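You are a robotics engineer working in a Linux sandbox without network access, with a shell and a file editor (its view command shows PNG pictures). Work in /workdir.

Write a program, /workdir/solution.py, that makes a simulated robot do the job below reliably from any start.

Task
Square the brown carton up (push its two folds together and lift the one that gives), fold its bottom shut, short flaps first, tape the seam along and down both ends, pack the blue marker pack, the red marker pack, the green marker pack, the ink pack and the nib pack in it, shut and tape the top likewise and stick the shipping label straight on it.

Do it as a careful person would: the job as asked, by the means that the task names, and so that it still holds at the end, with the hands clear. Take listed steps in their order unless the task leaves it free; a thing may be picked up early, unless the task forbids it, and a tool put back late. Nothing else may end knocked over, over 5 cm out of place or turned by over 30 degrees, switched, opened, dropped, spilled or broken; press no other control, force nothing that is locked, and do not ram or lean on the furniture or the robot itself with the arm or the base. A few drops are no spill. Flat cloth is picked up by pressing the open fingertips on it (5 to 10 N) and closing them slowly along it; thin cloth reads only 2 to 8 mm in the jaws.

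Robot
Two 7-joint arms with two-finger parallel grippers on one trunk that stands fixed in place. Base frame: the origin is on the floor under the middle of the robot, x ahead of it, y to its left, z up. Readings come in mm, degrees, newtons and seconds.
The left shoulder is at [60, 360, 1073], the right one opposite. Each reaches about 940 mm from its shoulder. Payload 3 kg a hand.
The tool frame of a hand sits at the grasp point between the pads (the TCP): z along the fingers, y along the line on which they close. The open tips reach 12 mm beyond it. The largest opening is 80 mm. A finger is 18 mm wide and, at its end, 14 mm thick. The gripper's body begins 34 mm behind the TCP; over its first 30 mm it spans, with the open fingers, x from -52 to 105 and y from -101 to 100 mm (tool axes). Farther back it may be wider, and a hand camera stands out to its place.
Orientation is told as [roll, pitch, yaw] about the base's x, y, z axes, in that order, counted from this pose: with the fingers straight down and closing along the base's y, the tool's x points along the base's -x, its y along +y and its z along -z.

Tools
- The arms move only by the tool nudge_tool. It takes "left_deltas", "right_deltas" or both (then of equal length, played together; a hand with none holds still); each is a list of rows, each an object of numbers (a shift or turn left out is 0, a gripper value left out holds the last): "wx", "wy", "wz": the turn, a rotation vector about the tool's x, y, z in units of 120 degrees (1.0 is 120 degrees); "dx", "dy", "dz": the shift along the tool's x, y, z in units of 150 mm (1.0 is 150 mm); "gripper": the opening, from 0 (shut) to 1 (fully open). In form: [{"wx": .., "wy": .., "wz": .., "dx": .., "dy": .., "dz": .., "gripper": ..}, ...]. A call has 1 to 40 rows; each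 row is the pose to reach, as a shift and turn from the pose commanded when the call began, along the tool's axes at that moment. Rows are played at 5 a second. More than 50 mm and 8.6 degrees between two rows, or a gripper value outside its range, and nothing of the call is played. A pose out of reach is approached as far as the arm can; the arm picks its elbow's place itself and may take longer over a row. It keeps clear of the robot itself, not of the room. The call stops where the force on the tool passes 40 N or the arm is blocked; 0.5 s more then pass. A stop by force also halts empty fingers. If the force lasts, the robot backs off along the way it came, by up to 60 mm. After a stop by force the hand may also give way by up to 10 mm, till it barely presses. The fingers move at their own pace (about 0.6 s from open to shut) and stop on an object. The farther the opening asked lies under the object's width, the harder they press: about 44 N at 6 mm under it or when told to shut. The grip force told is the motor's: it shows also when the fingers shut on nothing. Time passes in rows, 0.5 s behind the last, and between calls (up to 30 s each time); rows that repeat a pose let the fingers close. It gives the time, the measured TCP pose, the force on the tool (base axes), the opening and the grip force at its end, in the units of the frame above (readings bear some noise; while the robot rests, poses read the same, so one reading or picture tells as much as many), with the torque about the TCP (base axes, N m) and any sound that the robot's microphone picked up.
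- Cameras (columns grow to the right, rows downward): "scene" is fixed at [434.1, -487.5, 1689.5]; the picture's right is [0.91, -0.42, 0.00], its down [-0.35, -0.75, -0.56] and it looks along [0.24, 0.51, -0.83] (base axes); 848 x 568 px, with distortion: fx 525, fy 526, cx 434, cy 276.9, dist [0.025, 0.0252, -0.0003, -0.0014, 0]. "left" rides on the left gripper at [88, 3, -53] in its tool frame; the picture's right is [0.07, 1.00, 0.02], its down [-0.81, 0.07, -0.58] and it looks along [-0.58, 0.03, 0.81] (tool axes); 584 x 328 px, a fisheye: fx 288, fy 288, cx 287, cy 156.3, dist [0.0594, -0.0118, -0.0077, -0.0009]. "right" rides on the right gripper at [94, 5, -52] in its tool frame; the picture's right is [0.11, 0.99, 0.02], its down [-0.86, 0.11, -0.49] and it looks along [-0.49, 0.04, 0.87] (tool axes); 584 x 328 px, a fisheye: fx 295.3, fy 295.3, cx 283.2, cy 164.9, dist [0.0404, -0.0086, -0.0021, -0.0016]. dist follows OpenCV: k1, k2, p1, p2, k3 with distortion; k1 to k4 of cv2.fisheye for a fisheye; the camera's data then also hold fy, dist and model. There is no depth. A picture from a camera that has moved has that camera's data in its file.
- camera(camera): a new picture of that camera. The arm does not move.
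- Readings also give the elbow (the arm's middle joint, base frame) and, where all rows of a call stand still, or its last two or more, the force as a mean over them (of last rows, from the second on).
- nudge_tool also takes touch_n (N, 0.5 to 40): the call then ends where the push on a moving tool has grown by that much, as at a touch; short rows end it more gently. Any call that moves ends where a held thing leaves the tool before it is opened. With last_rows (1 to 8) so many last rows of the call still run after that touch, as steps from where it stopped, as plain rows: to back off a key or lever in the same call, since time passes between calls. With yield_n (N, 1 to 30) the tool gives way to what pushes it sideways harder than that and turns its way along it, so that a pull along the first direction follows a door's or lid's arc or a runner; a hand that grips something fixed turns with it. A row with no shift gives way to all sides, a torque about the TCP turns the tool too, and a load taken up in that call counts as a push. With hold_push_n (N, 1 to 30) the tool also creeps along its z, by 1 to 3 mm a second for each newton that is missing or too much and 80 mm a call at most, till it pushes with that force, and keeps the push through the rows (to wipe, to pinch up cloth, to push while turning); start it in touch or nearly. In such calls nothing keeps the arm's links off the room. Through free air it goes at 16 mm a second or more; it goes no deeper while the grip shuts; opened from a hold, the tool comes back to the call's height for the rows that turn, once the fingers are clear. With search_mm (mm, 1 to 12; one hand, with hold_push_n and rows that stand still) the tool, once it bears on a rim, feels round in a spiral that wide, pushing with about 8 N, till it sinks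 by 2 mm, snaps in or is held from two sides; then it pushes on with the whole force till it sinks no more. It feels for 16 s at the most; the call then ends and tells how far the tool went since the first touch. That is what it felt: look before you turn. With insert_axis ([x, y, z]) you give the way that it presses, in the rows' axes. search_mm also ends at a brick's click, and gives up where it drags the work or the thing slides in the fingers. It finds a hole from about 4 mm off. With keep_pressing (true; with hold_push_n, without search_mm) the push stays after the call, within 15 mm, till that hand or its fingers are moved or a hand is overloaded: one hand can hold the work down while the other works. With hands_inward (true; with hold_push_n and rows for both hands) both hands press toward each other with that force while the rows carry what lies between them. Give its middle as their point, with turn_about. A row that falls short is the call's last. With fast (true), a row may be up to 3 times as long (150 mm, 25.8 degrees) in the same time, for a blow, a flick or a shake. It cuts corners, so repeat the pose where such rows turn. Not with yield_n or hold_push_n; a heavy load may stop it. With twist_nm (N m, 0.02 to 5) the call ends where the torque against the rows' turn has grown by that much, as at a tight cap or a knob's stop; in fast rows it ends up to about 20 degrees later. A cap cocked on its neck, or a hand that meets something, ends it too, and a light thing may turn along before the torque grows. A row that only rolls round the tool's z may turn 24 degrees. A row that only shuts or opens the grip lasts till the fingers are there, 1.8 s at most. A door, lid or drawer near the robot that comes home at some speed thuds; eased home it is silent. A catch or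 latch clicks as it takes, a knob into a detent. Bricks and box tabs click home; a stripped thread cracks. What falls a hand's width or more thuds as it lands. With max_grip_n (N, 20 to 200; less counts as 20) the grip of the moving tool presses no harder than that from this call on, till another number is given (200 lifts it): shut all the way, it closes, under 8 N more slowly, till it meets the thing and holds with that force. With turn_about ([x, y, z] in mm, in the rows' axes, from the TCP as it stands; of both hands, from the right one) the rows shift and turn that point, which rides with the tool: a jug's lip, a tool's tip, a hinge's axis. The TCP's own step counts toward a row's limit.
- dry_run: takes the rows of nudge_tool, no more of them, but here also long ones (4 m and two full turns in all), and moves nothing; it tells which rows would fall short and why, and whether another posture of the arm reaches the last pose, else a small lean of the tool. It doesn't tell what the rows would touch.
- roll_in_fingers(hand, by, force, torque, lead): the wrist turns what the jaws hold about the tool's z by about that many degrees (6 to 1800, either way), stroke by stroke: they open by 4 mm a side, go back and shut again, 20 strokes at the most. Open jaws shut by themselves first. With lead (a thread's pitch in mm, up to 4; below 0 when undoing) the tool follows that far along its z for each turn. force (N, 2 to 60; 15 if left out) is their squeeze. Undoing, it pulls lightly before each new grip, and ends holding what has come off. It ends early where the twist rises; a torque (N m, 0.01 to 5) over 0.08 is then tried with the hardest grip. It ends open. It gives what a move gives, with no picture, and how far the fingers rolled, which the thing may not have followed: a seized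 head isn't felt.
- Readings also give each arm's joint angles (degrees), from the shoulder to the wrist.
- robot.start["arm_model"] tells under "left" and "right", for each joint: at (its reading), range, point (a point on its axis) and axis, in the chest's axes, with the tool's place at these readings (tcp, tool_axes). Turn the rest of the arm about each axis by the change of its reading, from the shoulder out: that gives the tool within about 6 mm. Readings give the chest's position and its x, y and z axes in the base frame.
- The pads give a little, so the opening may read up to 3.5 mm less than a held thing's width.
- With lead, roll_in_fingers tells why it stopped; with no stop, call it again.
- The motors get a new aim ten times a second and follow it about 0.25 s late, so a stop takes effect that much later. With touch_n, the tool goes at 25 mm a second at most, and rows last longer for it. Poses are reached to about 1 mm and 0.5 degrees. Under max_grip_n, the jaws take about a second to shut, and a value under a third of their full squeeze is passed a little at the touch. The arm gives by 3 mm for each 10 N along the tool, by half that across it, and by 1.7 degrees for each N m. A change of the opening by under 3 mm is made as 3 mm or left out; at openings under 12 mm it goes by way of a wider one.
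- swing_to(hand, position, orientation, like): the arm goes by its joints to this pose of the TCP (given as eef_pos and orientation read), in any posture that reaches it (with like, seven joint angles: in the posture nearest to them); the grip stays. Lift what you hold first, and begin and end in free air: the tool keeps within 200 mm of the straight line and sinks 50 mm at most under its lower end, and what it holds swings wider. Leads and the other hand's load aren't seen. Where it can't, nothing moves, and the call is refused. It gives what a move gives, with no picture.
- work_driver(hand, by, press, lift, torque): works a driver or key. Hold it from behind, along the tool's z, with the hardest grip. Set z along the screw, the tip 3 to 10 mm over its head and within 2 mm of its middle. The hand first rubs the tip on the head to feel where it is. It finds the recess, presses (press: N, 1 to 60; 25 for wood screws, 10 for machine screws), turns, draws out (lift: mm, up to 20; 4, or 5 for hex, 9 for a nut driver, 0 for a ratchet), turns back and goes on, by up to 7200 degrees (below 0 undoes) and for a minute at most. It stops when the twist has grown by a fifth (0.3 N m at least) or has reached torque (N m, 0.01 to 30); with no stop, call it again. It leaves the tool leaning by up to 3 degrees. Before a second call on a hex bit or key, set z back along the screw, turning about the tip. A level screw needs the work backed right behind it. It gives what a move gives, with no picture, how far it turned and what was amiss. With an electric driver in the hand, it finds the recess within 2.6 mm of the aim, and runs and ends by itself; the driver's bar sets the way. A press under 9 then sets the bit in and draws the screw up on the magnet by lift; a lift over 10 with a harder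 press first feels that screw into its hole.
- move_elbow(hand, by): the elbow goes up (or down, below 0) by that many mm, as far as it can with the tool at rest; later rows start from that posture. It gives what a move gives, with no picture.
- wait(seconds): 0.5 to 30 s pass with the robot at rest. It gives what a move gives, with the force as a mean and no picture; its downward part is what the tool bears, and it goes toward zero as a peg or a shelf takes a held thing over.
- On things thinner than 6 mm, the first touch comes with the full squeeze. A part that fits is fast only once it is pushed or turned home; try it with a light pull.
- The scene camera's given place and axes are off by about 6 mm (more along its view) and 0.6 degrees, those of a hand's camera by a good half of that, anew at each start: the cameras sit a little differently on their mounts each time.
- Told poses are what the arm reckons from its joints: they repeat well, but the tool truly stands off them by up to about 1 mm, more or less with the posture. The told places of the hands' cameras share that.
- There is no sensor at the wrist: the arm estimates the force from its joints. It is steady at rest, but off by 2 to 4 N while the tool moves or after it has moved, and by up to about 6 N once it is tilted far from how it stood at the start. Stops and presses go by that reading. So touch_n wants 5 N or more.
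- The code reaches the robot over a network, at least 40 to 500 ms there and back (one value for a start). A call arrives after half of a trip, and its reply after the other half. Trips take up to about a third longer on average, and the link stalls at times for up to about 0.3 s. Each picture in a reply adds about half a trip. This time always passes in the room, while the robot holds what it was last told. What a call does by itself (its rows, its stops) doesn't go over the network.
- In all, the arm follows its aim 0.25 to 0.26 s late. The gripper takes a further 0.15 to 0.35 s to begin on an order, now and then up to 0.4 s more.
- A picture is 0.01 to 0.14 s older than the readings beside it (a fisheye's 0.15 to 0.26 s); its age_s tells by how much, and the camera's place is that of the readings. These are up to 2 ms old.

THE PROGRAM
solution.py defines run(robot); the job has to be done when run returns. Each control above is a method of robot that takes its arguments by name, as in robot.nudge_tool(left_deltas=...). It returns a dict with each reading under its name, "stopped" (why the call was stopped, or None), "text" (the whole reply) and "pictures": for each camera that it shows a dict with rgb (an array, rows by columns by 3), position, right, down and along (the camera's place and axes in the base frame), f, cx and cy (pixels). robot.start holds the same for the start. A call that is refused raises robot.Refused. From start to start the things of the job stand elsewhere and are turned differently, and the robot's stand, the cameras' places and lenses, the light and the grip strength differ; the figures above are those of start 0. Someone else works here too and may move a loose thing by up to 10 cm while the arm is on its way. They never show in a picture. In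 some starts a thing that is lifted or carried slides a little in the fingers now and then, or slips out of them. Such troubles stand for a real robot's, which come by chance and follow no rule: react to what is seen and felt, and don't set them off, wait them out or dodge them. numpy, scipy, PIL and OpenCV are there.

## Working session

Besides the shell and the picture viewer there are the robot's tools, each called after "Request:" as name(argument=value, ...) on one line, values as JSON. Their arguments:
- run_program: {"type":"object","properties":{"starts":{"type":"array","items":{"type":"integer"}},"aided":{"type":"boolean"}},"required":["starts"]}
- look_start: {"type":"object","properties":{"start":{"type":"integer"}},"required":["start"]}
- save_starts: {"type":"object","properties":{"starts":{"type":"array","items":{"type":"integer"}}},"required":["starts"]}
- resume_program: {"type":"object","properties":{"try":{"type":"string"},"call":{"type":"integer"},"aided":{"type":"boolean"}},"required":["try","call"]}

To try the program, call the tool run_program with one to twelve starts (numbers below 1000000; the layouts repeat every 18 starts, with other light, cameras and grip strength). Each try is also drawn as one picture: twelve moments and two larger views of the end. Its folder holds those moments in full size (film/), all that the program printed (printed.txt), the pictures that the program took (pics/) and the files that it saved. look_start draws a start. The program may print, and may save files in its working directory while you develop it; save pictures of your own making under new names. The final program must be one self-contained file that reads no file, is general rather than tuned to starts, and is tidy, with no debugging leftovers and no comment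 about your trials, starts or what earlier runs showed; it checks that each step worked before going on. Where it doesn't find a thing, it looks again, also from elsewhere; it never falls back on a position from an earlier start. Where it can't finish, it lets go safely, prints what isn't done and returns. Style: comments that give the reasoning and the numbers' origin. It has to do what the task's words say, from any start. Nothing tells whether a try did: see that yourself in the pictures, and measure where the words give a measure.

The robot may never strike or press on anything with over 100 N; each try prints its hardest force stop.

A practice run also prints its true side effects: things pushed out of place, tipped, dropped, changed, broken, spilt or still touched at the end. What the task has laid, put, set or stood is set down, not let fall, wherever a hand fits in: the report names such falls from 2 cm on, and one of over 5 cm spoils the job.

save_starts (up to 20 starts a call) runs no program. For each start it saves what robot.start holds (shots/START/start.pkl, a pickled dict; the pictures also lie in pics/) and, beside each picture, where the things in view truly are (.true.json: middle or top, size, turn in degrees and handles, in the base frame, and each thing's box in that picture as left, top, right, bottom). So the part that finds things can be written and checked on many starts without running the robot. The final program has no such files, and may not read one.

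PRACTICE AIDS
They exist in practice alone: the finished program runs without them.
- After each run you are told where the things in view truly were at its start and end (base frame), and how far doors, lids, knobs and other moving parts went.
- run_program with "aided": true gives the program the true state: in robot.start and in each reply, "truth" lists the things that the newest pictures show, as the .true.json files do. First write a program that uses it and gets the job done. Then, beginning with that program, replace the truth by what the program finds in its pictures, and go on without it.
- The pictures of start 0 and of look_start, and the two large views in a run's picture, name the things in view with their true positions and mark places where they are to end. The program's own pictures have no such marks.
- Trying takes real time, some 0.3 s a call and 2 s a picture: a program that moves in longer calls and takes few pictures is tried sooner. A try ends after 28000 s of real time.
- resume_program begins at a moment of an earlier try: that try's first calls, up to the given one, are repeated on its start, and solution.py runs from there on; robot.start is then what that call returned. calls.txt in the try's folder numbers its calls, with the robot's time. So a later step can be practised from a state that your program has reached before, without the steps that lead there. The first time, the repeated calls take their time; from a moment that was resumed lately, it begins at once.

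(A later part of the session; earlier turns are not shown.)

```bash
cd /workdir/dev && sed -n 1,420p src/50_job.py
```

```text
# ------------------------------------------------------------------------------------- the job

# The seam's headings. Across the table, each hand has one end of the carton to itself. For taping
# it points at the robot, as the right wrist can hold the gun upright only from the side.
ACROSS, ALONG = -90, -15


class Job:
    def __init__(self, robot):
        self.arms = Arms(robot)
        self.eyes = Eyes(robot, self.arms)
        self.table = 740.0  # a usual table, good enough to aim the first pictures; then seen and felt
        self.edge = None
        self.scale = 1.0    # of the packs
        self.where = {}     # poses of the loose things on the table
        self.box = None     # the carton's pose
        self.hinge = None   # the height of its upper long flaps' hinges, once it stands
        self.gun_home = None  # where the gun lay when it was first taken
        self.gun_slip = 0.0  # how far it has slid down in the fingers
        self.tallest = 80   # the height of the tallest thing on the table

    def steps(self):
        def shutting(side):
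            return [(f'folding the short {side} flaps', self.fold_shorts), (f'folding the long {side} flaps', self.fold_longs),
                    (f'turning the {side} seam to the robot', self.turn_box), (f'taping the {side}', self.tape_seam)]

        return [('looking the table over', self.survey), ('squaring the carton up', self.square_up),
                ('standing the carton up', self.stand_up), *shutting('bottom'), ('tipping the carton', self.tumble),
                ('standing the carton on its bottom', self.stand_upright), ('folding the long top flaps out', self.fold_out),
                *((f'packing the {name}', lambda name=name: self.pack(name)) for name in PACKS), *shutting('top'),
                ('sliding the tape gun to where it lay', self.return_gun), ('laying the label on', self.lay_label),
                ('pressing the label down', self.press_label), ('taking the hands away', lambda: self.rest(*SIDE))]

    def work(self):
        steps = self.steps()
        while steps and any(self.attempt(*steps[0]) for _ in range(5)):
            del steps[0]
        if steps:
            print('not done:', ', '.join(name for name, _ in steps))

    def attempt(self, name, step):
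        """Every step begins with a look and ends with a check, so it can simply be tried again."""
        try:
            step()
            return True
        except (Setback, self.arms.robot.Refused) as trouble:
            print(f'{name}: {trouble}')
        for hand in SIDE:
            with contextlib.suppress(Setback, self.arms.robot.Refused):
                self.back_off(hand)
        return False

    def back_off(self, hand):
        """Lowers what the hand holds until it stands on something, lets go and withdraws."""
        arms = self.arms
        if arms.holds(hand):
            with contextlib.suppress(Setback):  # the touch that ends this move is what is wanted
                arms.move({hand: at(z=self.table - place(arms.aim[hand])[2]) @ arms.aim[hand]}, step=10, touch_n=7)
        self.let_go(hand, arms.gap(hand) + 8)
        self.rest(hand)

    # -- moving

    def travel(self, goals, hang=0, **options):
        """Takes hands to their goals (pose, opening): up, across over everything, and down. There is
        room for a load that hangs this far below the fingers, and for the 50 mm that a swing may sink."""
        def raised(hand, pose):
            return drawn_in(hand, at(z=max(0, self.table + self.tallest + hang + 60 - hand_points(pose, 80)[:, 2].min())) @ pose)

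        arms = self.arms
        low = [hand for hand in goals if not np.allclose(raised(hand, arms.aim[hand]), arms.aim[hand])]
        if low:
            arms.move({hand: raised(hand, arms.aim[hand]) for hand in low})
        # The hand whose goal is farther from the other hand goes first.
        for hand in sorted(goals, key=lambda hand: -norm(place(goals[hand][0] - arms.aim[OTHER[hand]]))):
            goal = goals[hand][0]
            start, end = arms.aim[hand], raised(hand, goal)
            before, after = np.array(arms.reply[hand + '_joint angles']), arms.posture(hand, goal)
            if not np.allclose(start, end) and not arms.swing(hand, end, after):
                # A straight way then, turning as the joints would: the shortest turn may run into a stop.
                turns = {share: arms.tool(hand, before + share * (after - before)) for share in (0.25, 0.5, 0.75)}
                arms.move({hand: [raised(hand, at(*place(blend(start, end, share) - turn)) @ turn) for share, turn in turns.items()] + [end]})
        arms.move({hand: [(raised(hand, goal), gap), goal] for hand, (goal, gap) in goals.items()}, **options)

    def rest(self, *hands):
        self.travel({hand: (REST[hand], 80) for hand in hands})

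    def pinch(self, hand, pose):
        self.arms.move({hand: pose}, step=10, settle=1)
        if not 0.8 < self.arms.grip(hand, 0) < 2 * CARD:
            self.let_go(hand)
            raise Setback('the fingers missed the flap')

    def let_go(self, hand, gap=30):
        self.arms.grip(hand, gap)
        self.arms.move({hand: self.arms.aim[hand] @ at(z=-50)}, step=15)

    # -- looking

    def look(self, aims):
        """aims: for each hand its attitude, the point that its camera is to look at, and from how far."""
        self.travel({hand: (self.eyes.viewpoint(hand, *aim), 80) for hand, aim in aims.items()}, settle=3)
        return [self.eyes.shoot(hand, self.table) for hand in aims]

    def watch(self, height, hands=SIDE):
        """Looks at the carton from high on the hand's own side. The hand's heading there is the middle
        of its last joint's range, so every work pose is reached from it by the shortest turn."""
        target = place(self.box) + (0, 0, height)
        return self.look({hand: (rz(-60 * SIDE[hand]) @ ry(-height / 10) @ DOWN, target, 480) for hand in hands})

    def look_twice(self, hand, target, distance):
        return [self.look({hand: (rz(heading * SIDE[hand]) @ ry(10) @ DOWN, target, distance)})[0] for heading in (-90, -20)]

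    def locate(self, views, name, around=None):
        """Finds a thing that lies on the table: anywhere on its side, or within 150 mm of a pose."""
        match, pose = self.best_match(views, name, around)
        if name == 'tape gun' and match < 0.8:
            other, overturned = self.best_match(views, 'overturned gun', around)
            if other > match:
                match, pose = other, overturned @ OVERTURNED
        if match < 0.35:
            raise Setback(f'the {name} is not to be seen')
        return pose

    def best_match(self, views, name, around):
        colour, parts, floor, ys, yaws = self.looks(name)
        xs = (430, 1080)
        if around is not None:
            xs, ys = ((c - 270, c + 270) for c in place(around)[:2])
        contrast, *guess = search(views, colour, parts, floor, xs, ys, yaws)
        (x, y, heading), match = fit(views, colour, lambda x, y, heading: placed(at(x, y, floor) @ rz(heading), parts),
                                     np.array(guess, float), np.array([5, 5, 3]))
        if colour == 'white' and contrast < 1.35:  # the corner of a larger white thing gives 1.1
            match = 0
        return match, at(x, y, floor) @ rz(heading)

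    def confirm(self, name, *hands):
        """A last look before the hand goes down, as someone may have moved the thing meanwhile."""
        views, (colour, parts, *_) = [self.eyes.shoot(hand, self.table) for hand in hands], self.looks(name)
        old = self.where.get(name, self.box)
        new, outline = self.locate(views, name, old), np.vstack(parts)
        if norm(place(new - old)) > 10 and showing(views, colour, new, outline) > showing(views, colour, old, outline) + 0.1:
            raise Setback(f'the {name} has been moved')

    def looks(self, name):
        if name == 'flat carton':
            return 'brown', FLAT, self.table, (-450, 500), range(-45, 46, 5)
        if name == 'tape gun':
            return 'red', [HUB, HANDLE], self.table, (-750, 100), range(-180, 180, 5)
        if name == 'overturned gun':
            return 'red', placed(OVERTURNED, [HUB[HUB[:, 1] > 22] - (0, 0, 50), HANDLE]), *self.looks('tape gun')[2:]
        if name == 'label':
            return 'white', [LABEL], self.table + 75, (-680, -150), range(-60, 61, 6)
        colour, size = PACKS[name]
        corners = brick(*size) * self.scale
        # The white pack's sides, in shade, are as grey as the table: only its top counts.
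        return colour, [corners[1::2] if colour == 'white' else corners], self.table, (min(place(self.box)[1] - 90, 0), 700), range(0, 180, 10)

    def obstacles(self, *but):
        shapes = {'tape gun': GUN, 'label': [FEEDER, LABEL], **{name: [brick(*size) * self.scale] for name, (_, size) in PACKS.items()}}
        return [(pose, part) for name, pose in self.where.items() if name not in but for part in shapes[name]]

    def on_table(self, points):
        return apply(inv(self.edge), points)[:, 0].min()

    def survey(self):
        """Five pictures by each hand, turned well apart. They overlap on the printed packs, which
        serve to check both cameras. Each aim: heading, pitch, roll, y looked at, distance."""
        rounds = [((0, 0, 0, 300, 430), (0, 0, 0, -300, 430)),
                  ((45, 0, 0, 300, 450), (-45, 0, 0, -380, 450)),
                  ((-90, 0, 0, 180, 450), (90, 30, 0, -350, 380)),
                  ((-90, 35, 0, 380, 350), (90, 0, 0, -50, 430)),
                  ((-20, 0, -25, 280, 420), (50, -10, 0, 200, 450))]
        views = []
        for aims in rounds:
            views += self.look({hand: (rz(heading) @ ry(pitch) @ rx(roll) @ DOWN, (750, y, self.table), distance)
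                                for hand, (heading, pitch, roll, y, distance) in zip(SIDE, aims)})
        errors = mount_errors(views, self.table + 20)
        self.eyes.error = {hand: self.eyes.error[hand] @ errors[hand] for hand in SIDE}
        for view in views:
            view.pose = view.pose @ errors[view.hand]
        flat = self.locate(views, 'flat carton')
        (x, y, self.table, heading), _ = fit(views, 'brown', lambda x, y, z, heading: placed(at(x, y, z) @ rz(heading), FLAT),
                                             np.r_[place(flat), yaw(flat)], np.array([4, 4, 6, 1]))
        self.box = at(x, y, self.table) @ rz(heading)
        self.edge = near_edge(views, self.table)
        self.where = {name: self.locate(views, name) for name in (*PACKS, 'tape gun', 'label')}
        scales = [fit(views, colour, lambda x, y, k: [apply(self.where[name] @ at(x, y), brick(*size) * k)],
                      np.array([0, 0, 1.0]), np.array([2, 2, 0.04]))[0][2] for name, (colour, size) in PACKS.items()]
        self.scale = np.median(scales)

    # -- squaring up

    def room_at_folds(self, flat):
        first, last = squaring_poses(2, -16), squaring_poses(133, 0)
        hands = np.vstack([hand_points(flat @ first['left'], 0), hand_points(flat @ first['right'], 80)])
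        reach = min(spare_reach(hand, flat @ poses[hand]) for poses in (first, last) for hand in SIDE)
        twist = spare_twist('right', flat @ lying_pinch(77)) - 8  # the carton may turn by 8 degrees as it opens
        return min(clearance(hands, self.obstacles()), reach, twist, self.on_table(apply(flat, brick(110, 2 * FOLD, 0))))

    def make_room(self):
        """Slides the flat carton under the fingertips to where both hands fit beside its folds."""
        start, rim, obstacles = self.box, surface(np.vstack(FLAT)), self.obstacles()
        tight = min(clearance(apply(start, rim), obstacles), 5)

        def merit(goal):
            way = min(clearance(apply(blend(start, goal, share), rim), obstacles) for share in (0.15, 0.4, 0.7, 1))
            return (min(self.room_at_folds(goal), 16) + 2 * min(way - tight, 0)
                    - 0.02 * norm(place(goal) - place(start)) - 0.03 * abs(yaw(goal) - yaw(start)))

        goal = max((at(x, y) @ start @ rz(turn) for x in range(-120, 41, 20) for y in range(-60, 61, 10) for turn in range(-28, 15, 7)), key=merit)
        tips = at(-30, 0, 12) @ DOWN
        hand = max(SIDE, key=lambda hand: spare_reach(hand, start @ tips))
        self.travel({OTHER[hand]: (REST[OTHER[hand]], 80), hand: (at(z=200) @ start @ tips, 80)}, settle=3)
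        self.confirm('flat carton', hand)
        self.arms.move({hand: at(z=40) @ start @ tips})
        self.arms.move({hand: at(z=10) @ start @ tips}, step=8, settle=2)
        self.arms.press(hand, DOWNWARD, 4, 20)
        self.arms.move({hand: goal @ inv(start) @ self.arms.aim[hand]}, step=8, turn=2, settle=2)
        self.arms.move({hand: at(z=150) @ goal @ tips})
        self.box = goal

    def square_up(self):
        for attempt in range(4):
            self.box = self.locate(self.watch(0), 'flat carton')
            if attempt == 3 or self.room_at_folds(self.box) > 10 - 3 * attempt:
                break
            self.make_room()
        arms = self.arms
        beside = {hand: self.box @ pose for hand, pose in squaring_poses(2, -16).items()}
        self.travel({hand: (at(z=170) @ beside[hand], 80) for hand in SIDE}, settle=3)
        self.confirm('flat carton', *SIDE)
        arms.move({hand: (at(z=30) @ beside[hand], 80 * (hand == 'right')) for hand in SIDE}, step=25)
        arms.move(beside, step=8, settle=2)
        # The folds are only 7 mm thick, so each hand feels for the table by itself.
        felt = {}
        for hand in SIDE:
            arms.press(hand, DOWNWARD, 3, 20)
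            felt[hand] = hand_points(arms.pose(hand), arms.gap(hand))[:, 2].min()
            arms.move({hand: at(z=felt[hand] - self.table) @ beside[hand]})
        flat = {hand: at(z=felt[hand] - self.table) @ self.box for hand in SIDE}
        self.table = np.mean(list(felt.values()))

        def lift(stages, hands=SIDE):
            arms.move({hand: [flat[hand] @ squaring_poses(*stage)[hand] for stage in stages] for hand in hands}, step=5, turn=3, settle=2)

        # 26 mm of overlap make about 23 N. The right fold then gives, and needs less the higher it gets.
        lift([(2, 26)])
        if min(norm(arms.lag(hand)) for hand in SIDE) < 4:
            raise Setback('the fingers missed the folds')
        lift([(4, 26, 1), (8, 23, 2), (14, 15, 3.5), (22, 10, 5), (32, 8, 5)])
        lift([(angle, 7, 5) for angle in range(40, 81, 10)] + [(88, 4, 11)])
        # The walls spring back by 56 degrees, so the right hand bends them on to just short of their stop.
        arms.move({'left': self.box @ at(0, 130, 170) @ inv(self.box) @ arms.aim['left']})
        lift([(angle, 0, np.interp(angle, (100, 120), (11, 7))) for angle in range(93, 134, 8)], ['right'])
        lift([(angle, -4, -6) for angle in range(125, 60, -10)], ['right'])
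        arms.move({'right': at(0, -10, 120) @ arms.aim['right']})
        self.box = self.box @ at(0, -50, self.table - place(self.box)[2])
        self.tallest = 2 * HALF_W + CARD
        self.find_tube()

    def find_tube(self):
        """Measures where the lying carton is, and tells how steeply its walls stand."""
        shape = lambda x, y, heading, angle: [apply(slid(self.box, x, y, heading), lying_tube(angle))]
        (x, y, heading, angle), match = fit(self.watch(70), 'brown', shape, np.array([0, 0, 0, 75.0]), np.array([15, 15, 5, 10]))
        if match < 0.75 or not 60 < angle < 110:
            raise Setback('the carton does not lie open')
        self.box = slid(self.box, x, y, heading)
        return angle

    # -- standing up

    def station(self, heading, needs, keep_free=()):
        """The carton's best place: on the table, clear of the things, and with each needed
        (hand, pose on the carton) within reach. The tightest of these margins counts the most."""
        rim, obstacles = surface(brick(2 * HALF_L, 2 * HALF_W, 20)), self.obstacles()
        hands = np.vstack([hand_points(pose, 30) for _, pose in needs])

        def merit(box):
            margins = [clearance(apply(box, rim), obstacles + list(keep_free)) - 10, self.on_table(apply(box, rim * (0.88, 1, 1))) + 5,
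                       clearance(apply(box, hands), obstacles)]
            margins += [min(spare_reach(hand, box @ pose) / 2, 2 * spare_twist(hand, box @ pose)) for hand, pose in needs]
            return -sum(np.exp(-margin / 12) for margin in margins)

        return max((at(x, y, self.table) @ rz(heading) for x in range(590, 701, 10) for y in range(-140, 161, 10)), key=merit)

    def folding_station(self):
        needs = [(hand, short_flap_stroke(self.hinge, -side)[-1]) for hand, side in SIDE.items()]
        return self.station(ACROSS, needs + [('right', top_pinch(self.hinge, 0)), ('left', side_pinch(self.hinge, 1, 70, 50))])

    def stand_up(self):
        """The right hand takes the upper bottom flap and stands the carton on its open top."""
        angle = self.find_tube()
        self.hinge = HINGE_BOTTOM
        self.stand(self.box @ lying_pinch(angle), top_pinch(self.hinge, 0))
        self.box = self.box @ at(-HALF_W * cos(angle))

    def stand(self, flap, hold):
        """Takes the lying carton by the flap on top, lets it swing down and stands it across the table."""
        self.travel({'left': (REST['left'], 80), 'right': (flap @ at(z=-70), 50)})
        self.pinch('right', flap)
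        self.box = self.folding_station()
        # The hand rises as it turns down, so that the carton's lowest edge stays off the table.
        self.arms.move({'right': [at(z=rise) @ flap @ rx(-turn) for turn, rise in ((0, 15), (30, 120), (60, 170), (90, 170))]
                        + [at(z=85) @ self.box @ hold]}, step=20, turn=6, settle=2)
        self.arms.move({'right': self.box @ hold}, step=10, settle=2)
        self.let_go('right')
        self.tallest, self.longs, self.shorts = self.hinge + FLAP, (0, 0), (0, 0)

    # -- flaps

    def find_box(self):
        """Measures where the carton is, and how its long flaps stand."""
        shape = lambda x, y, heading, *longs: placed(slid(self.box, x, y, heading), standing_box(self.hinge, longs, self.shorts))
        for spread in (8, 20, 30):
            (x, y, heading, *longs), match = fit(self.watch(self.hinge), 'brown', shape, np.array([0.0, 0, 0, *self.longs]),
                                                 np.array([spread, spread, spread / 2, 8, 8]))
            self.box = slid(self.box, x, y, heading)
            if match > 0.4 and np.hypot(x, y) < 30:  # packs inside take up to half of the match
                self.longs = longs
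                return
        raise Setback('the carton does not stand as it should')

    def fold_shorts(self):
        """Both short flaps at once: the two pushes cancel, where one alone would slide or shear the
        carton. Going in between the long flaps, the short ones draw it fully square."""
        if self.hinge == HINGE_TOP:
            self.find_box()
        strokes = {hand: [self.box @ pose for pose in short_flap_stroke(self.hinge, -side)] for hand, side in SIDE.items()}
        self.travel({hand: (stroke[0], 0) for hand, stroke in strokes.items()})
        self.arms.move({hand: stroke[1] for hand, stroke in strokes.items()}, step=20)
        self.arms.move({hand: stroke[2:] for hand, stroke in strokes.items()}, step=7, turn=4, settle=2)
        lags = [norm(self.arms.lag(hand)) for hand in strokes]  # a free flap holds its hand off by 2 to 4 mm
        self.arms.move({hand: at(z=110) @ stroke[-1] for hand, stroke in strokes.items()}, step=20)
        if min(lags) < 1.2 or max(lags) > 7:
            self.find_box()
            raise Setback('a short flap was missed or has jammed')
        self.shorts = (55, 55)

    def hold_shorts_down(self):
        """A finger that misses its flap is wedged aside by the flap's tip, which tells where to try next."""
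        shift = -8 if self.hinge == HINGE_BOTTOM else 0  # the empty tube gives way by that much
        for _ in range(3):
            self.arms.move({'right': [self.box @ at(shift) @ hold_shorts(self.hinge, *stage) for stage in HOLD_SHORTS]}, step=7, settle=2)
            aside = self.arms.lag('right') @ self.box[:3, 0]
            if abs(aside) < 1.8:
                return
            self.arms.move({'right': self.box @ hold_shorts(self.hinge, up=70)}, step=15)
            shift -= 4 * np.sign(aside)
        raise Setback('the hand did not get on both short flaps')

    def fold_longs(self):
        """The short flaps have sprung half open and would block the long ones, so the open right
        hand holds both down until the first long flap covers them."""
        self.find_box()
        arms, box, hinge, (front, back) = self.arms, self.box, self.hinge, self.longs

        def roll(side, start, end):
            arms.move({'left': [box @ side_pinch(hinge, side, angle) for angle in np.linspace(start, end, 2 + int(abs(end - start) / 5))]}, settle=1)

        def crease(side):
            """The finger under the flap is in the way of the last 20 degrees, so the right hand takes over.
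            A flap that has been bent outward springs back farther and is pressed right down."""
            last = 94 if hinge == HINGE_TOP else 87
            arms.move({'right': [at(z=55) @ box @ press_long(hinge, side, 60), box @ press_long(hinge, side, 56)]}, step=15)
            self.let_go('left', 14)
            arms.move({'right': [box @ press_long(hinge, side, angle) for angle in (70, last)]}, step=5, settle=2)
            arms.move({'right': [box @ press_long(hinge, side, 55), at(z=70) @ box @ press_long(hinge, side, 45)]}, step=12)

        back = max(back, -45)  # the wrist rolls no farther out; the jaws draw a flap up that lies lower
        self.travel({'left': (box @ side_pinch(hinge, 1, back, 50), 36 - back / 2), 'right': (box @ hold_shorts(hinge, 25, 72, 120), 80)})
        self.pinch('left', box @ side_pinch(hinge, 1, back))
        self.hold_shorts_down()
        roll(1, back, 60)
        arms.move({'right': box @ hold_shorts(hinge, up=90)}, step=20)
        crease(1)
        arms.move({'left': (box @ side_pinch(hinge, -1, front, 50), 36)})
        self.pinch('left', box @ side_pinch(hinge, -1, front))
        roll(-1, front, 60)
        crease(-1)
        arms.move({'left': box @ side_pinch(hinge, -1, 20, 70)})  # off the last joint's stop
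        self.longs, self.shorts = (33, 33), (85, 85)

    def turn_box(self):
        """The right hand takes the back flap and slides the carton round for taping."""
        self.find_box()
        hold = top_pinch(self.hinge, min(self.longs[1], 36))  # leaning more, the palm would meet the front wall
        needs = [('right', roller(HALF_L + 40, self.hinge - 55, 0)), ('right', roller(-HALF_L - 40, self.hinge - 40, -50)),
                 ('left', hold_top(self.hinge))]
        goal = self.station(ALONG, needs, [(self.gun_place(self.obstacles('tape gun')), GUN_ROOM), (self.where['tape gun'], GUN_ROOM)])
        self.travel({'left': (REST['left'], 80), 'right': (self.box @ hold @ at(z=-55), 36)})
        self.pinch('right', self.box @ hold)
        self.arms.move({'right': [at(z=2) @ blend(self.box, goal, share) @ hold for share in np.linspace(0, 1, 16)] + [goal @ hold]}, step=10, settle=1)
        self.let_go('right')
        self.box = goal

    # -- taping

    def gun_place(self, obstacles, way=lambda gun: [gun @ pose for pose in GUN_RISE]):
        """Where the gun lies, if the hand has room to take it up that way there; else the nearest such place."""
        start, body = self.where['tape gun'], np.vstack([surface(part) for part in GUN])
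        poses = [inv(start) @ pose for pose in way(start)]
        swept = np.vstack([body, body - (150, 0, 0)] + [hand_points(pose, 56) for pose in poses[::2]])

        def room(gun):
            between = min(clearance(apply(blend(start, gun, share), body), obstacles) for share in (0.3, 0.6))
            return min(clearance(apply(gun, swept), obstacles), between + 5, self.on_table(apply(gun, GUN[0])) - 60,
                       *(spare_reach('right', gun @ poses[end]) - 5 for end in (0, -1)))

        if room(start) > 6:
            return start
        return max((slid(start, x, y, turn) for x in range(-280, 61, 20) for y in range(-120, 121, 15) for turn in (-20, -10, 0, 10, 20)),
                   key=lambda gun: min(room(gun), 16) - 0.02 * norm(place(gun - start)) - 0.03 * abs(yaw(inv(start) @ gun)))

    def around_gun(self):
        return self.obstacles('tape gun') + [(self.box, brick(2 * HALF_L, 2 * HALF_W + 10, self.tallest))]

    def grip_gun(self, grip):
```

```bash
cd /workdir/dev && sed -n 421,810p src/50_job.py
```

```text
        self.travel({'right': (at(z=50) @ grip, 56)})
        self.arms.move({'right': grip}, step=10, settle=1)
        if not 16 < self.arms.grip('right', 0) < 34:
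            self.let_go('right', 56)
            raise Setback('the fingers missed the tape gun')
        if self.gun_home is None:
            self.gun_home = self.where['tape gun']

    def slide_gun(self, goal):
        """By the handle, or else by the roller. Only the fingertips hold it, which keeps the palm
        higher than the label's feeder."""
        start, obstacles = self.where['tape gun'], self.around_gun()
        heading = wrap(yaw(start) - 45, 180) + 45 - yaw(start)  # of two ways round, the better for the last joint
        holds = [[gun_hold(gun, point, higher, heading) for gun in (start, goal)]
                 for point, higher in (((-50, -17, 29), 18), ((-130, -17, 29), 18), ((145, -50, 29), 22))]
        grip, end = max(holds, key=lambda hold: min(min(spare_reach('right', pose), clearance(hand_points(pose, 56), obstacles), 2) for pose in hold))
        self.grip_gun(grip)
        self.arms.move({'right': end}, step=8, turn=3, settle=1)
        self.let_go('right', 56)
        self.where['tape gun'] = goal

    def find_gun(self):
        self.rest('left')
        for _ in range(3):
            before = self.where['tape gun']
            views = self.look_twice('right', place(before) * (0.92, 1, 1), 400)
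            try:
                gun = self.locate(views, 'tape gun')
            except Setback:
                gun = self.locate(views + self.look_twice('right', (850, -200, self.table), 500), 'tape gun')
            self.where['tape gun'] = gun
            if norm(place(gun - before)) < 60:
                break
        return gun

    def clear_gun(self, **way):
        """Gets the gun to where it can be taken up."""
        goal = self.gun_place(self.around_gun(), **way)
        if goal is not self.where['tape gun']:
            self.slide_gun(goal)
            self.find_gun()
        return self.where['tape gun']

    def right_gun(self):
        """Hangs a fallen gun from the fingers and lays it down nose outward. An overturned one hangs
        nose inward and is swung through under the hand."""
        gun = self.clear_gun(way=hanging_way)
        goal, overturned = self.gun_home @ at(-80), gun[2, 2] < 0
        turn = wrap(yaw(goal) + 180 * overturned - yaw(gun) + 20) - 20
        heading = 180 * (turn > 100)  # keeps the last joint within its range
        up, down = hanging_way(gun, heading), hanging_way(goal, heading + 180 * overturned)[::-1]
        self.grip_gun(up[0])
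        self.arms.move({'right': up}, step=15)
        shift = place(down[0] - up[-1])[:2]
        self.carry_gun(*(at(z=110) @ slid(up[-1], *shift * share, turn * share) for share in np.linspace(0, 1, 5)))
        leans = np.array((55, 55, 50, 40, 30, 20, 10, 0)) * overturned
        down = [at(*place(pose)) @ rz(yaw(goal)) @ ry(-lean) @ rz(-yaw(goal)) @ at(*-place(pose)) @ pose for pose, lean in zip(down, leans)]
        self.carry_gun(at(z=30) @ down[0])
        self.arms.move({'right': down + [self.gun_home @ inv(goal) @ down[-1]]}, step=12, settle=1)
        self.let_go('right', 56)
        self.where['tape gun'] = self.gun_home

    def fetch_gun(self):
        """Finds the gun, and sees to it that it lies on its proper side with the handle toward the robot."""
        for _ in range(3):
            gun = self.find_gun()
            if gun[2, 2] > 0 and abs(yaw(gun)) < 45:
                return
            self.right_gun()
        raise Setback('the tape gun does not lie as it should')

    def take_gun(self):
        self.find_box()
        self.fetch_gun()
        gun = self.clear_gun()
        self.grip_gun(gun @ GUN_GRIP)
        self.gun_slip = 0.0
        self.arms.move({'right': [gun @ pose for pose in GUN_RISE]}, step=30, settle=1)

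    def carry_gun(self, *stops):
        """Through free air. Half way through a turn the wrist is farther out than at either end."""
        legs = itertools.pairwise((self.arms.aim['right'], *stops))
        self.arms.move({'right': [drawn_in('right', blend(*leg, share)) for leg in legs for share in (0.25, 0.5, 0.75, 1)]}, step=30, turn=7)

    def roll(self, *stops, step=4, twist=0):
        """Each stop: the roller's place along the seam, its height, and the gun's lean."""
        self.arms.move({'right': [self.box @ roller(*stop) @ at(self.gun_slip) @ rz(twist) for stop in stops]}, step=step, turn=4, settle=2)

    def tape_end(self, end, depths, lean):
        """Rolls over an end wall with about 4 N. Tape comes off with a rip every 20 mm; where none is
        heard, the wrist turns on. That prises weak jaws open a little, and then they pass on more force."""
        arms, twist, heights = self.arms, 0, self.hinge - np.array(depths)
        self.roll((end * (ROLLER_AT_END + 5), heights[0], lean), step=12)
        lever, free, rips = place(roller(0, 0, lean))[2] / 1000, arms.torque('right'), arms.heard.count('rip')
        for due, height in enumerate(heights, rips + 1):
            stop = end * (ROLLER_AT_END - 42 * lever), height, lean
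            self.roll(stop, twist=twist)
            while arms.heard.count('rip') < due and abs(twist) < 15 and abs((arms.torque('right') - free) @ self.box[:3, 1]) < 6 * lever:
                twist += end
                self.roll(stop, twist=twist)
        return twist

    def tape(self):
        """Up the far end, along the seam and down the near end. The roller would catch on the carton's
        edges, so it rounds them in the air."""
        arms, box, hinge = self.arms, self.box, self.hinge
        wall, top = ROLLER_AT_END, hinge + CARD / 2 + 12
        self.carry_gun(*(box @ pose for pose in GUN_WAY))
        self.roll((wall + 16, 130, 0), step=30)
        # The left hand shuts the long flaps and holds the carton until the tape does.
        tips = box @ at(0, FLAP * (sin(self.longs[0]) - sin(self.longs[1])) / 2)
        self.travel({'left': (tips @ straddle(hinge, 95), 80)})
        arms.move({'left': tips @ straddle(hinge, 62)}, step=12)
        arms.move({'left': [(box @ straddle(hinge, up), gap) for up, gap in ((58, 50), (43, 34), (28, 30), (13, 30))]}, step=5, settle=2)
        if arms.lag('left')[2] > 12:
            raise Setback('the long flaps did not shut')
        arms.press('left', DOWNWARD, 6, 12)
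        self.tape_end(1, (40, 22, 5), -8)
        self.roll((wall, hinge - 2, -8), (wall + 2, top + 4, -8), (wall - 10, top + 14, -4), (100, top + 14, 0))
        arms.press('right', DOWNWARD, 3.7, 25)
        self.gun_slip = place(arms.pose('right') - box @ roller(100, top, 0))[2]
        self.roll((20, top - 3.7, -5))
        arms.move({'left': [(box @ straddle(hinge, 80), 80), (box @ at(-60, 140) @ straddle(hinge, 100), 0),
                            box @ at(-80, 240, 100) @ hold_top(hinge)]}, step=20)
        self.roll((-102, top - 3.7, -15))
        self.roll((-106, top + 5, -15), (-wall, top + 5, -40), (-wall - 5, top - 3, -50), step=12)
        arms.move({'left': [box @ at(0, 100, 80) @ hold_top(hinge), box @ at(z=5) @ hold_top(hinge)]})
        arms.press('left', DOWNWARD, 8, 25)
        snaps = arms.heard.count('snap')
        twist = self.tape_end(-1, (5, 22, 40), -50)
        for lean in (-47, -44, -41, -38, -35):  # this brings the blade to the wall
            self.roll((5 - wall, hinge - 40, lean), twist=twist)
            if cut := arms.heard.count('snap') > snaps:
                break
        self.roll((-40 - wall, hinge - 40, lean), step=8)
        self.roll((-30 - wall, hinge - 10, -15), step=15)
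        if not cut:
            raise Setback('the tape was not cut')

    def put_gun(self):
        """From wherever the taping ended: up off the carton, aside, and down as it was taken up."""
        now, way = self.arms.aim['right'], [self.where['tape gun'] @ pose @ at(self.gun_slip) for pose in GUN_RISE[::-1]]
        along = place(inv(self.box) @ now)[0]
        clear = at(*self.box[:3, 0] * np.clip(along, -15, 15)) @ now
        with contextlib.suppress(Setback):  # the taping may have ended at a joint's stop
            self.carry_gun(clear)
        self.rest('left')
        clear = at(z=max(0, self.table + self.hinge + 240 - place(now)[2])) @ clear
        self.carry_gun(clear, at(*-200 * self.box[:3, 1]) @ clear, self.box @ GUN_WAY[0], way[0])
        self.arms.move({'right': way}, step=15, settle=2)
        self.arms.grip('right', 56)
        self.arms.move({'right': at(z=100) @ way[-1]})

    def return_gun(self):
        self.fetch_gun()
        off = inv(self.gun_home) @ self.where['tape gun']
        if norm(place(off)) > 20 or abs(yaw(off)) > 8:
            self.slide_gun(self.gun_home)

    def tape_seam(self):
        try:
            self.take_gun()
            self.tape()
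        finally:
            if self.arms.holds('right'):
                self.put_gun()
        self.longs, self.shorts = (90, 90), (90, 90)
        self.find_box()
        lid = self.box @ at(z=self.hinge + CARD / 2)
        self.travel({hand: (drawn_in(hand, lid @ pose), 80) for hand, pose in TAPE_VIEWS.items()}, settle=3)
        if bare_places([self.eyes.shoot(hand, self.table) for hand in SIDE], lid):
            raise Setback('the tape has a gap')

    # -- turning over

    def tumble(self):
        """Both hands clasp the carton and lay it on its far end, its open top toward the robot."""
        def both(box, gap):
            return {hand: box @ clasp(side, gap) for hand, side in SIDE.items()}

        def turning(tilt, height):
            middle = blend(self.box @ at(-65), at(*place(self.box)) @ at(20), tilt / 90)
            return middle @ at(z=height) @ ry(tilt) @ at(65, 0, -150)

        self.travel({hand: (pose, 36) for hand, pose in both(self.box, 25).items()})
        self.arms.move(both(self.box, -6), step=5, settle=2)  # 6 mm of overlap make about 12 N
        ways = [both(turning(tilt, height), -6) for tilt, height in [(0, 230)] + [(t, 250) for t in range(15, 76, 15)] + [(90, 210)]]
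        self.arms.move({hand: [way[hand] for way in ways] for hand in SIDE}, step=15, turn=6)
        lying = turning(90, HALF_L + CARD / 2 + 65)
        self.arms.move(both(lying, -6), step=5, settle=2)
        self.arms.move(both(lying, 25), step=6)
        self.box, self.hinge, self.longs, self.shorts = lying @ at(z=HINGE_BOTTOM + CARD / 2) @ ry(180), HINGE_TOP, (0, 0), (0, 0)

    def stand_upright(self):
        self.find_box()
        self.stand(self.box @ END_PINCH, END_PINCH)

    # -- packing

    def fold_out(self):
        """The palm is wider than the carton. With the long flaps bent out, it gets 74 mm deeper."""
        self.find_box()
        far = max(SIDE, key=lambda hand: spare_reach(hand, self.box @ fold_out_stroke(hand, 1, 60)))
        sides = {hand: 1 if hand == far else -1 for hand in SIDE}

        def strokes(angles):
            return {hand: [self.box @ fold_out_stroke(hand, side, angle) for angle in angles] for hand, side in sides.items()}

        above = {hand: at(z=45) @ way[0] for hand, way in strokes([-6]).items()}
        self.travel({OTHER[far]: (at(-130) @ above[OTHER[far]], 0)})  # there is no room to turn side by side
        self.travel({far: (above[far], 0)})
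        self.arms.move(above)
        self.arms.move(strokes([-6, *range(10, 111, 20)]), step=7, settle=2)
        self.arms.move(strokes([85, 60, 42]), step=10)
        self.longs = (-54, -54)
        self.find_box()
        if max(self.longs) > -30:
            raise Setback('a long flap is still upright')

    def size(self, name):
        return np.array(PACKS[name][1]) * self.scale

    def hindrances(self, *but):
        """What a hand at the packs has to keep off: the other things and the open carton."""
        return self.obstacles(*but) + [(self.box, brick(2 * HALF_L + 10, 2 * HALF_W, self.tallest)),
                                       (self.box, brick(2 * HALF_L, 2 * (HALF_W + FLAP), 145))]

    def best_grip(self, name, shifting=False, without=None):
        """The hold with the most room, as (room in mm, pose, opening). Room is the least of: the play
        of the open jaws, the distance from other things, and what is left of reach and wrist turn."""
        pack, options = self.where[name], []
        hindrances = self.hindrances(name, without) + [(at(z=-52) @ pack, brick(999, 999, 50))]  # the last is the table
        outward = bearing(place(pack) - SHOULDER['left'])
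        for end in (pack, pack @ rz(180)):
            wrist = 160 - abs(wrap(yaw(end) - outward - ELBOW_UP[6]))
            grips = shifting_grips(self.size(name), outward + 180 - yaw(end)) if shifting else packing_poses(name, self.scale)[:1]
            for grip, play in itertools.product(grips, (6, 4, 3, 2, 1)):
                roll = np.arcsin(abs(grip[2, 1]))  # rolled jaws see the pack wider
                pose, gap = end @ grip, (self.size(name)[1] + 24 * np.sin(roll)) / np.cos(roll) + 2 * play
                points = np.vstack([hand_points(pose, gap), wrist_points('left', pose)])
                room = min(play, clearance(points, hindrances), spare_reach('left', pose) - 4, wrist)
                options.append((room + wrist / 400, pose, gap))
        return max(options, key=lambda option: option[0])

    def find_packs(self):
        """Looks where they were, and farther round if one is missing. A pack that has moved gets a second look."""
        names = [name for name in PACKS if name in self.where]
        for _ in range(3):
            before = np.array([place(self.where[name]) for name in names])
            views = self.look_twice('left', before.mean(0) * (0.92, 1, 1), 360)
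            try:
                self.where.update({name: self.locate(views, name) for name in names})
            except Setback:
                views += self.look_in() + self.look_twice('left', (700, 380, self.table), 500) + self.watch(0)
                self.rest('right')
                self.where.update({name: self.locate(views, name) for name in names})
            if np.allclose(before, [place(self.where[name]) for name in names], atol=60):
                return

    def look_in(self):
        return self.look({'left': (rz(-75) @ ry(22) @ DOWN, place(self.box), 400)})

    def in_box(self, pose):
        return all(abs(place(inv(self.box) @ pose)[:2]) < (HALF_L - 20, HALF_W - 10))

    def pick(self, name, shifting=False):
        _, grip, gap = self.best_grip(name, shifting)
        self.travel({'left': (grip @ at(z=-110), 80)}, settle=3)
        self.confirm(name, 'left')
        self.arms.move({'left': (grip @ at(z=-35), gap)}, step=20, settle=1)
        self.arms.move({'left': grip}, step=5, touch_n=10)
        if abs(self.arms.grip('left', 0, max_grip_n=20) - self.size(name)[1]) > 8 + 10 * shifting:
            raise Setback(f'the fingers missed the {name}')
        self.arms.move({'left': at(z=60) @ grip}, step=12)
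        return grip

    def shift_pack(self, name, keep_free):
        """Sets a pack down at the nearest place where the hand can take it as packing needs."""
        start, rim = self.where[name], surface(brick(*self.size(name)))
        hindrances = self.hindrances(name) + keep_free
        grip = packing_poses(name, self.scale)[0]
        grip = max((start @ grip, start @ rz(180) @ grip), key=lambda pose: pose[1, 0])

        def merit(shift):
            points = apply(shift @ start, rim)
            room = min(clearance(points, hindrances) - 14, self.on_table(points) - 10, spare_reach('left', shift @ grip) - 15,
                       clearance(hand_points(shift @ grip, 70), hindrances))
            return min(room, 12) - 0.01 * norm(place(shift))

        shift = max((at(x, y) for x in range(-360, 121, 20) for y in range(-160, 161, 20) if place(start)[1] + y < 520), key=merit)
        grip = self.pick(name, shifting=True)
        self.arms.move({'left': at(z=60) @ shift @ grip}, step=20)
        self.arms.move({'left': shift @ grip}, step=10, settle=1)
        self.arms.grip('left', self.arms.gap('left') + 12)
        self.where[name] = shift @ start

    def free_pack(self, name):
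        """Shifts a pack that cannot be taken as it lies, or else the neighbour that keeps the hand from it."""
        def room(pack, without=None):
            return self.best_grip(pack, True, without)[0]

        gains = {other: min(room(other), room(name, other), 3.5) - 1 for other in PACKS if other in self.where and other != name}
        if gains and max(gains.values()) > room(name):
            self.shift_pack(max(gains, key=gains.get), [(self.where[name], brick(*self.size(name) + (0, 160, 0)))])
        else:
            self.shift_pack(name, [])

    def stow(self, name):
        for attempt in range(4):
            self.find_packs()
            if self.in_box(self.where[name]):
                return
            if attempt == 3 or self.best_grip(name)[0] > 2.5:
                break
            self.free_pack(name)
        self.pick(name)
        entry, berth = (self.box @ pose for pose in packing_poses(name, self.scale)[1:])
        self.travel({'left': (at(z=80) @ entry, None)}, hang=40)
        self.arms.move({'left': [entry, at(z=30) @ berth]}, step=10)
        self.arms.move({'left': at(z=12) @ berth}, step=4)
        self.arms.move({'left': berth}, step=4, settle=1)
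        self.arms.grip('left', self.size(name)[1] + 4, max_grip_n=200)
        self.arms.move({'left': at(z=40) @ berth}, step=6)

    def pack(self, name):
        self.find_box()
        self.rest('right')
        self.stow(name)
        if not self.in_box(self.locate(self.look_in(), name, self.box)):
            raise Setback(f'the {name} is not in the carton')
        del self.where[name]

    # -- labelling

    def label_place(self):
        """Along the middle of one long flap, as the leaflet shows it."""
        return self.box @ at(0, -34, self.hinge)

    def take_label(self):
        label = self.where['label'] = self.locate(self.look_twice('right', place(self.where['label']), 320), 'label')
        self.travel({'left': (REST['left'], 80), 'right': (label @ at(-35, 0, -14) @ LABEL_PINCH, 26)})
        # The lower finger first lifts the label's edge, which would dig into the shutting pad.
        self.arms.move({'right': [label @ at(z=-14) @ LABEL_PINCH, label @ LABEL_PINCH]}, step=4, settle=1)
        self.arms.grip('right', 0)
        self.arms.move({'right': label @ at(z=100) @ LABEL_PINCH}, step=6, settle=2)
        if not self.arms.holds('right'):
            raise Setback('the label stayed on its feeder')

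    def lay_label(self):
        """The hanging end lands first; the hand draws back as it comes down, so that the label lies
        stretched. Two thirds of it have to stick before the finger is drawn from under its glue."""
        self.find_box()
        self.take_label()
        arms, goal = self.arms, self.label_place()
        self.travel({'right': (goal @ at(18, 0, 85) @ LABEL_PINCH, None)}, hang=40)
        # The hand steepens as it comes down, or the palm would meet the carton's edge.
        way = [goal @ at(ahead, 0, up) @ LABEL_PINCH @ rx(-steeper) for ahead, up, steeper in ((15, 68, 0), (10, 48, 3), (5, 28, 7), (2, 5, 12))]
        arms.move({'right': way}, step=4, settle=1)
        for depth in (2.5, 4, 5, 6):
            arms.press('right', DOWNWARD, depth, 20)
            arms.grip('right', 6)
            arms.move({'right': way[-1] @ at(z=-30)}, step=3)
            arms.grip('right', 0)
            if not arms.holds('right'):
                return
            arms.move({'right': way[-1]}, step=3, settle=2)

    def find_label(self):
        goal = self.label_place()
        (x, y, heading), match = fit(self.watch(self.hinge), 'white', lambda x, y, heading: [apply(goal @ at(x, y) @ rz(heading), LABEL)],
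                                     np.zeros(3), np.array([8, 8, 4]))
        if match < 0.35:
            raise Setback('the label is not on the carton')
        return goal @ at(x, y) @ rz(heading)

    def press_label(self):
        arms, label = self.arms, self.find_label()
        self.travel({'right': (label @ at(38, 0, 25) @ DOWN, 30)})
        for along in (38, 0, -38):
            arms.move({'right': [label @ at(along, 0, 25) @ DOWN, label @ at(along, 0, 10) @ DOWN]}, step=5, settle=2)
            arms.press('right', DOWNWARD, 5, 20)
            arms.move({'right': label @ at(along, 0, 25) @ DOWN})
        if abs(yaw(inv(self.box) @ self.find_label())) > 5:
            print('the label is not straight')


def run(robot):
    Job(robot).work()
```

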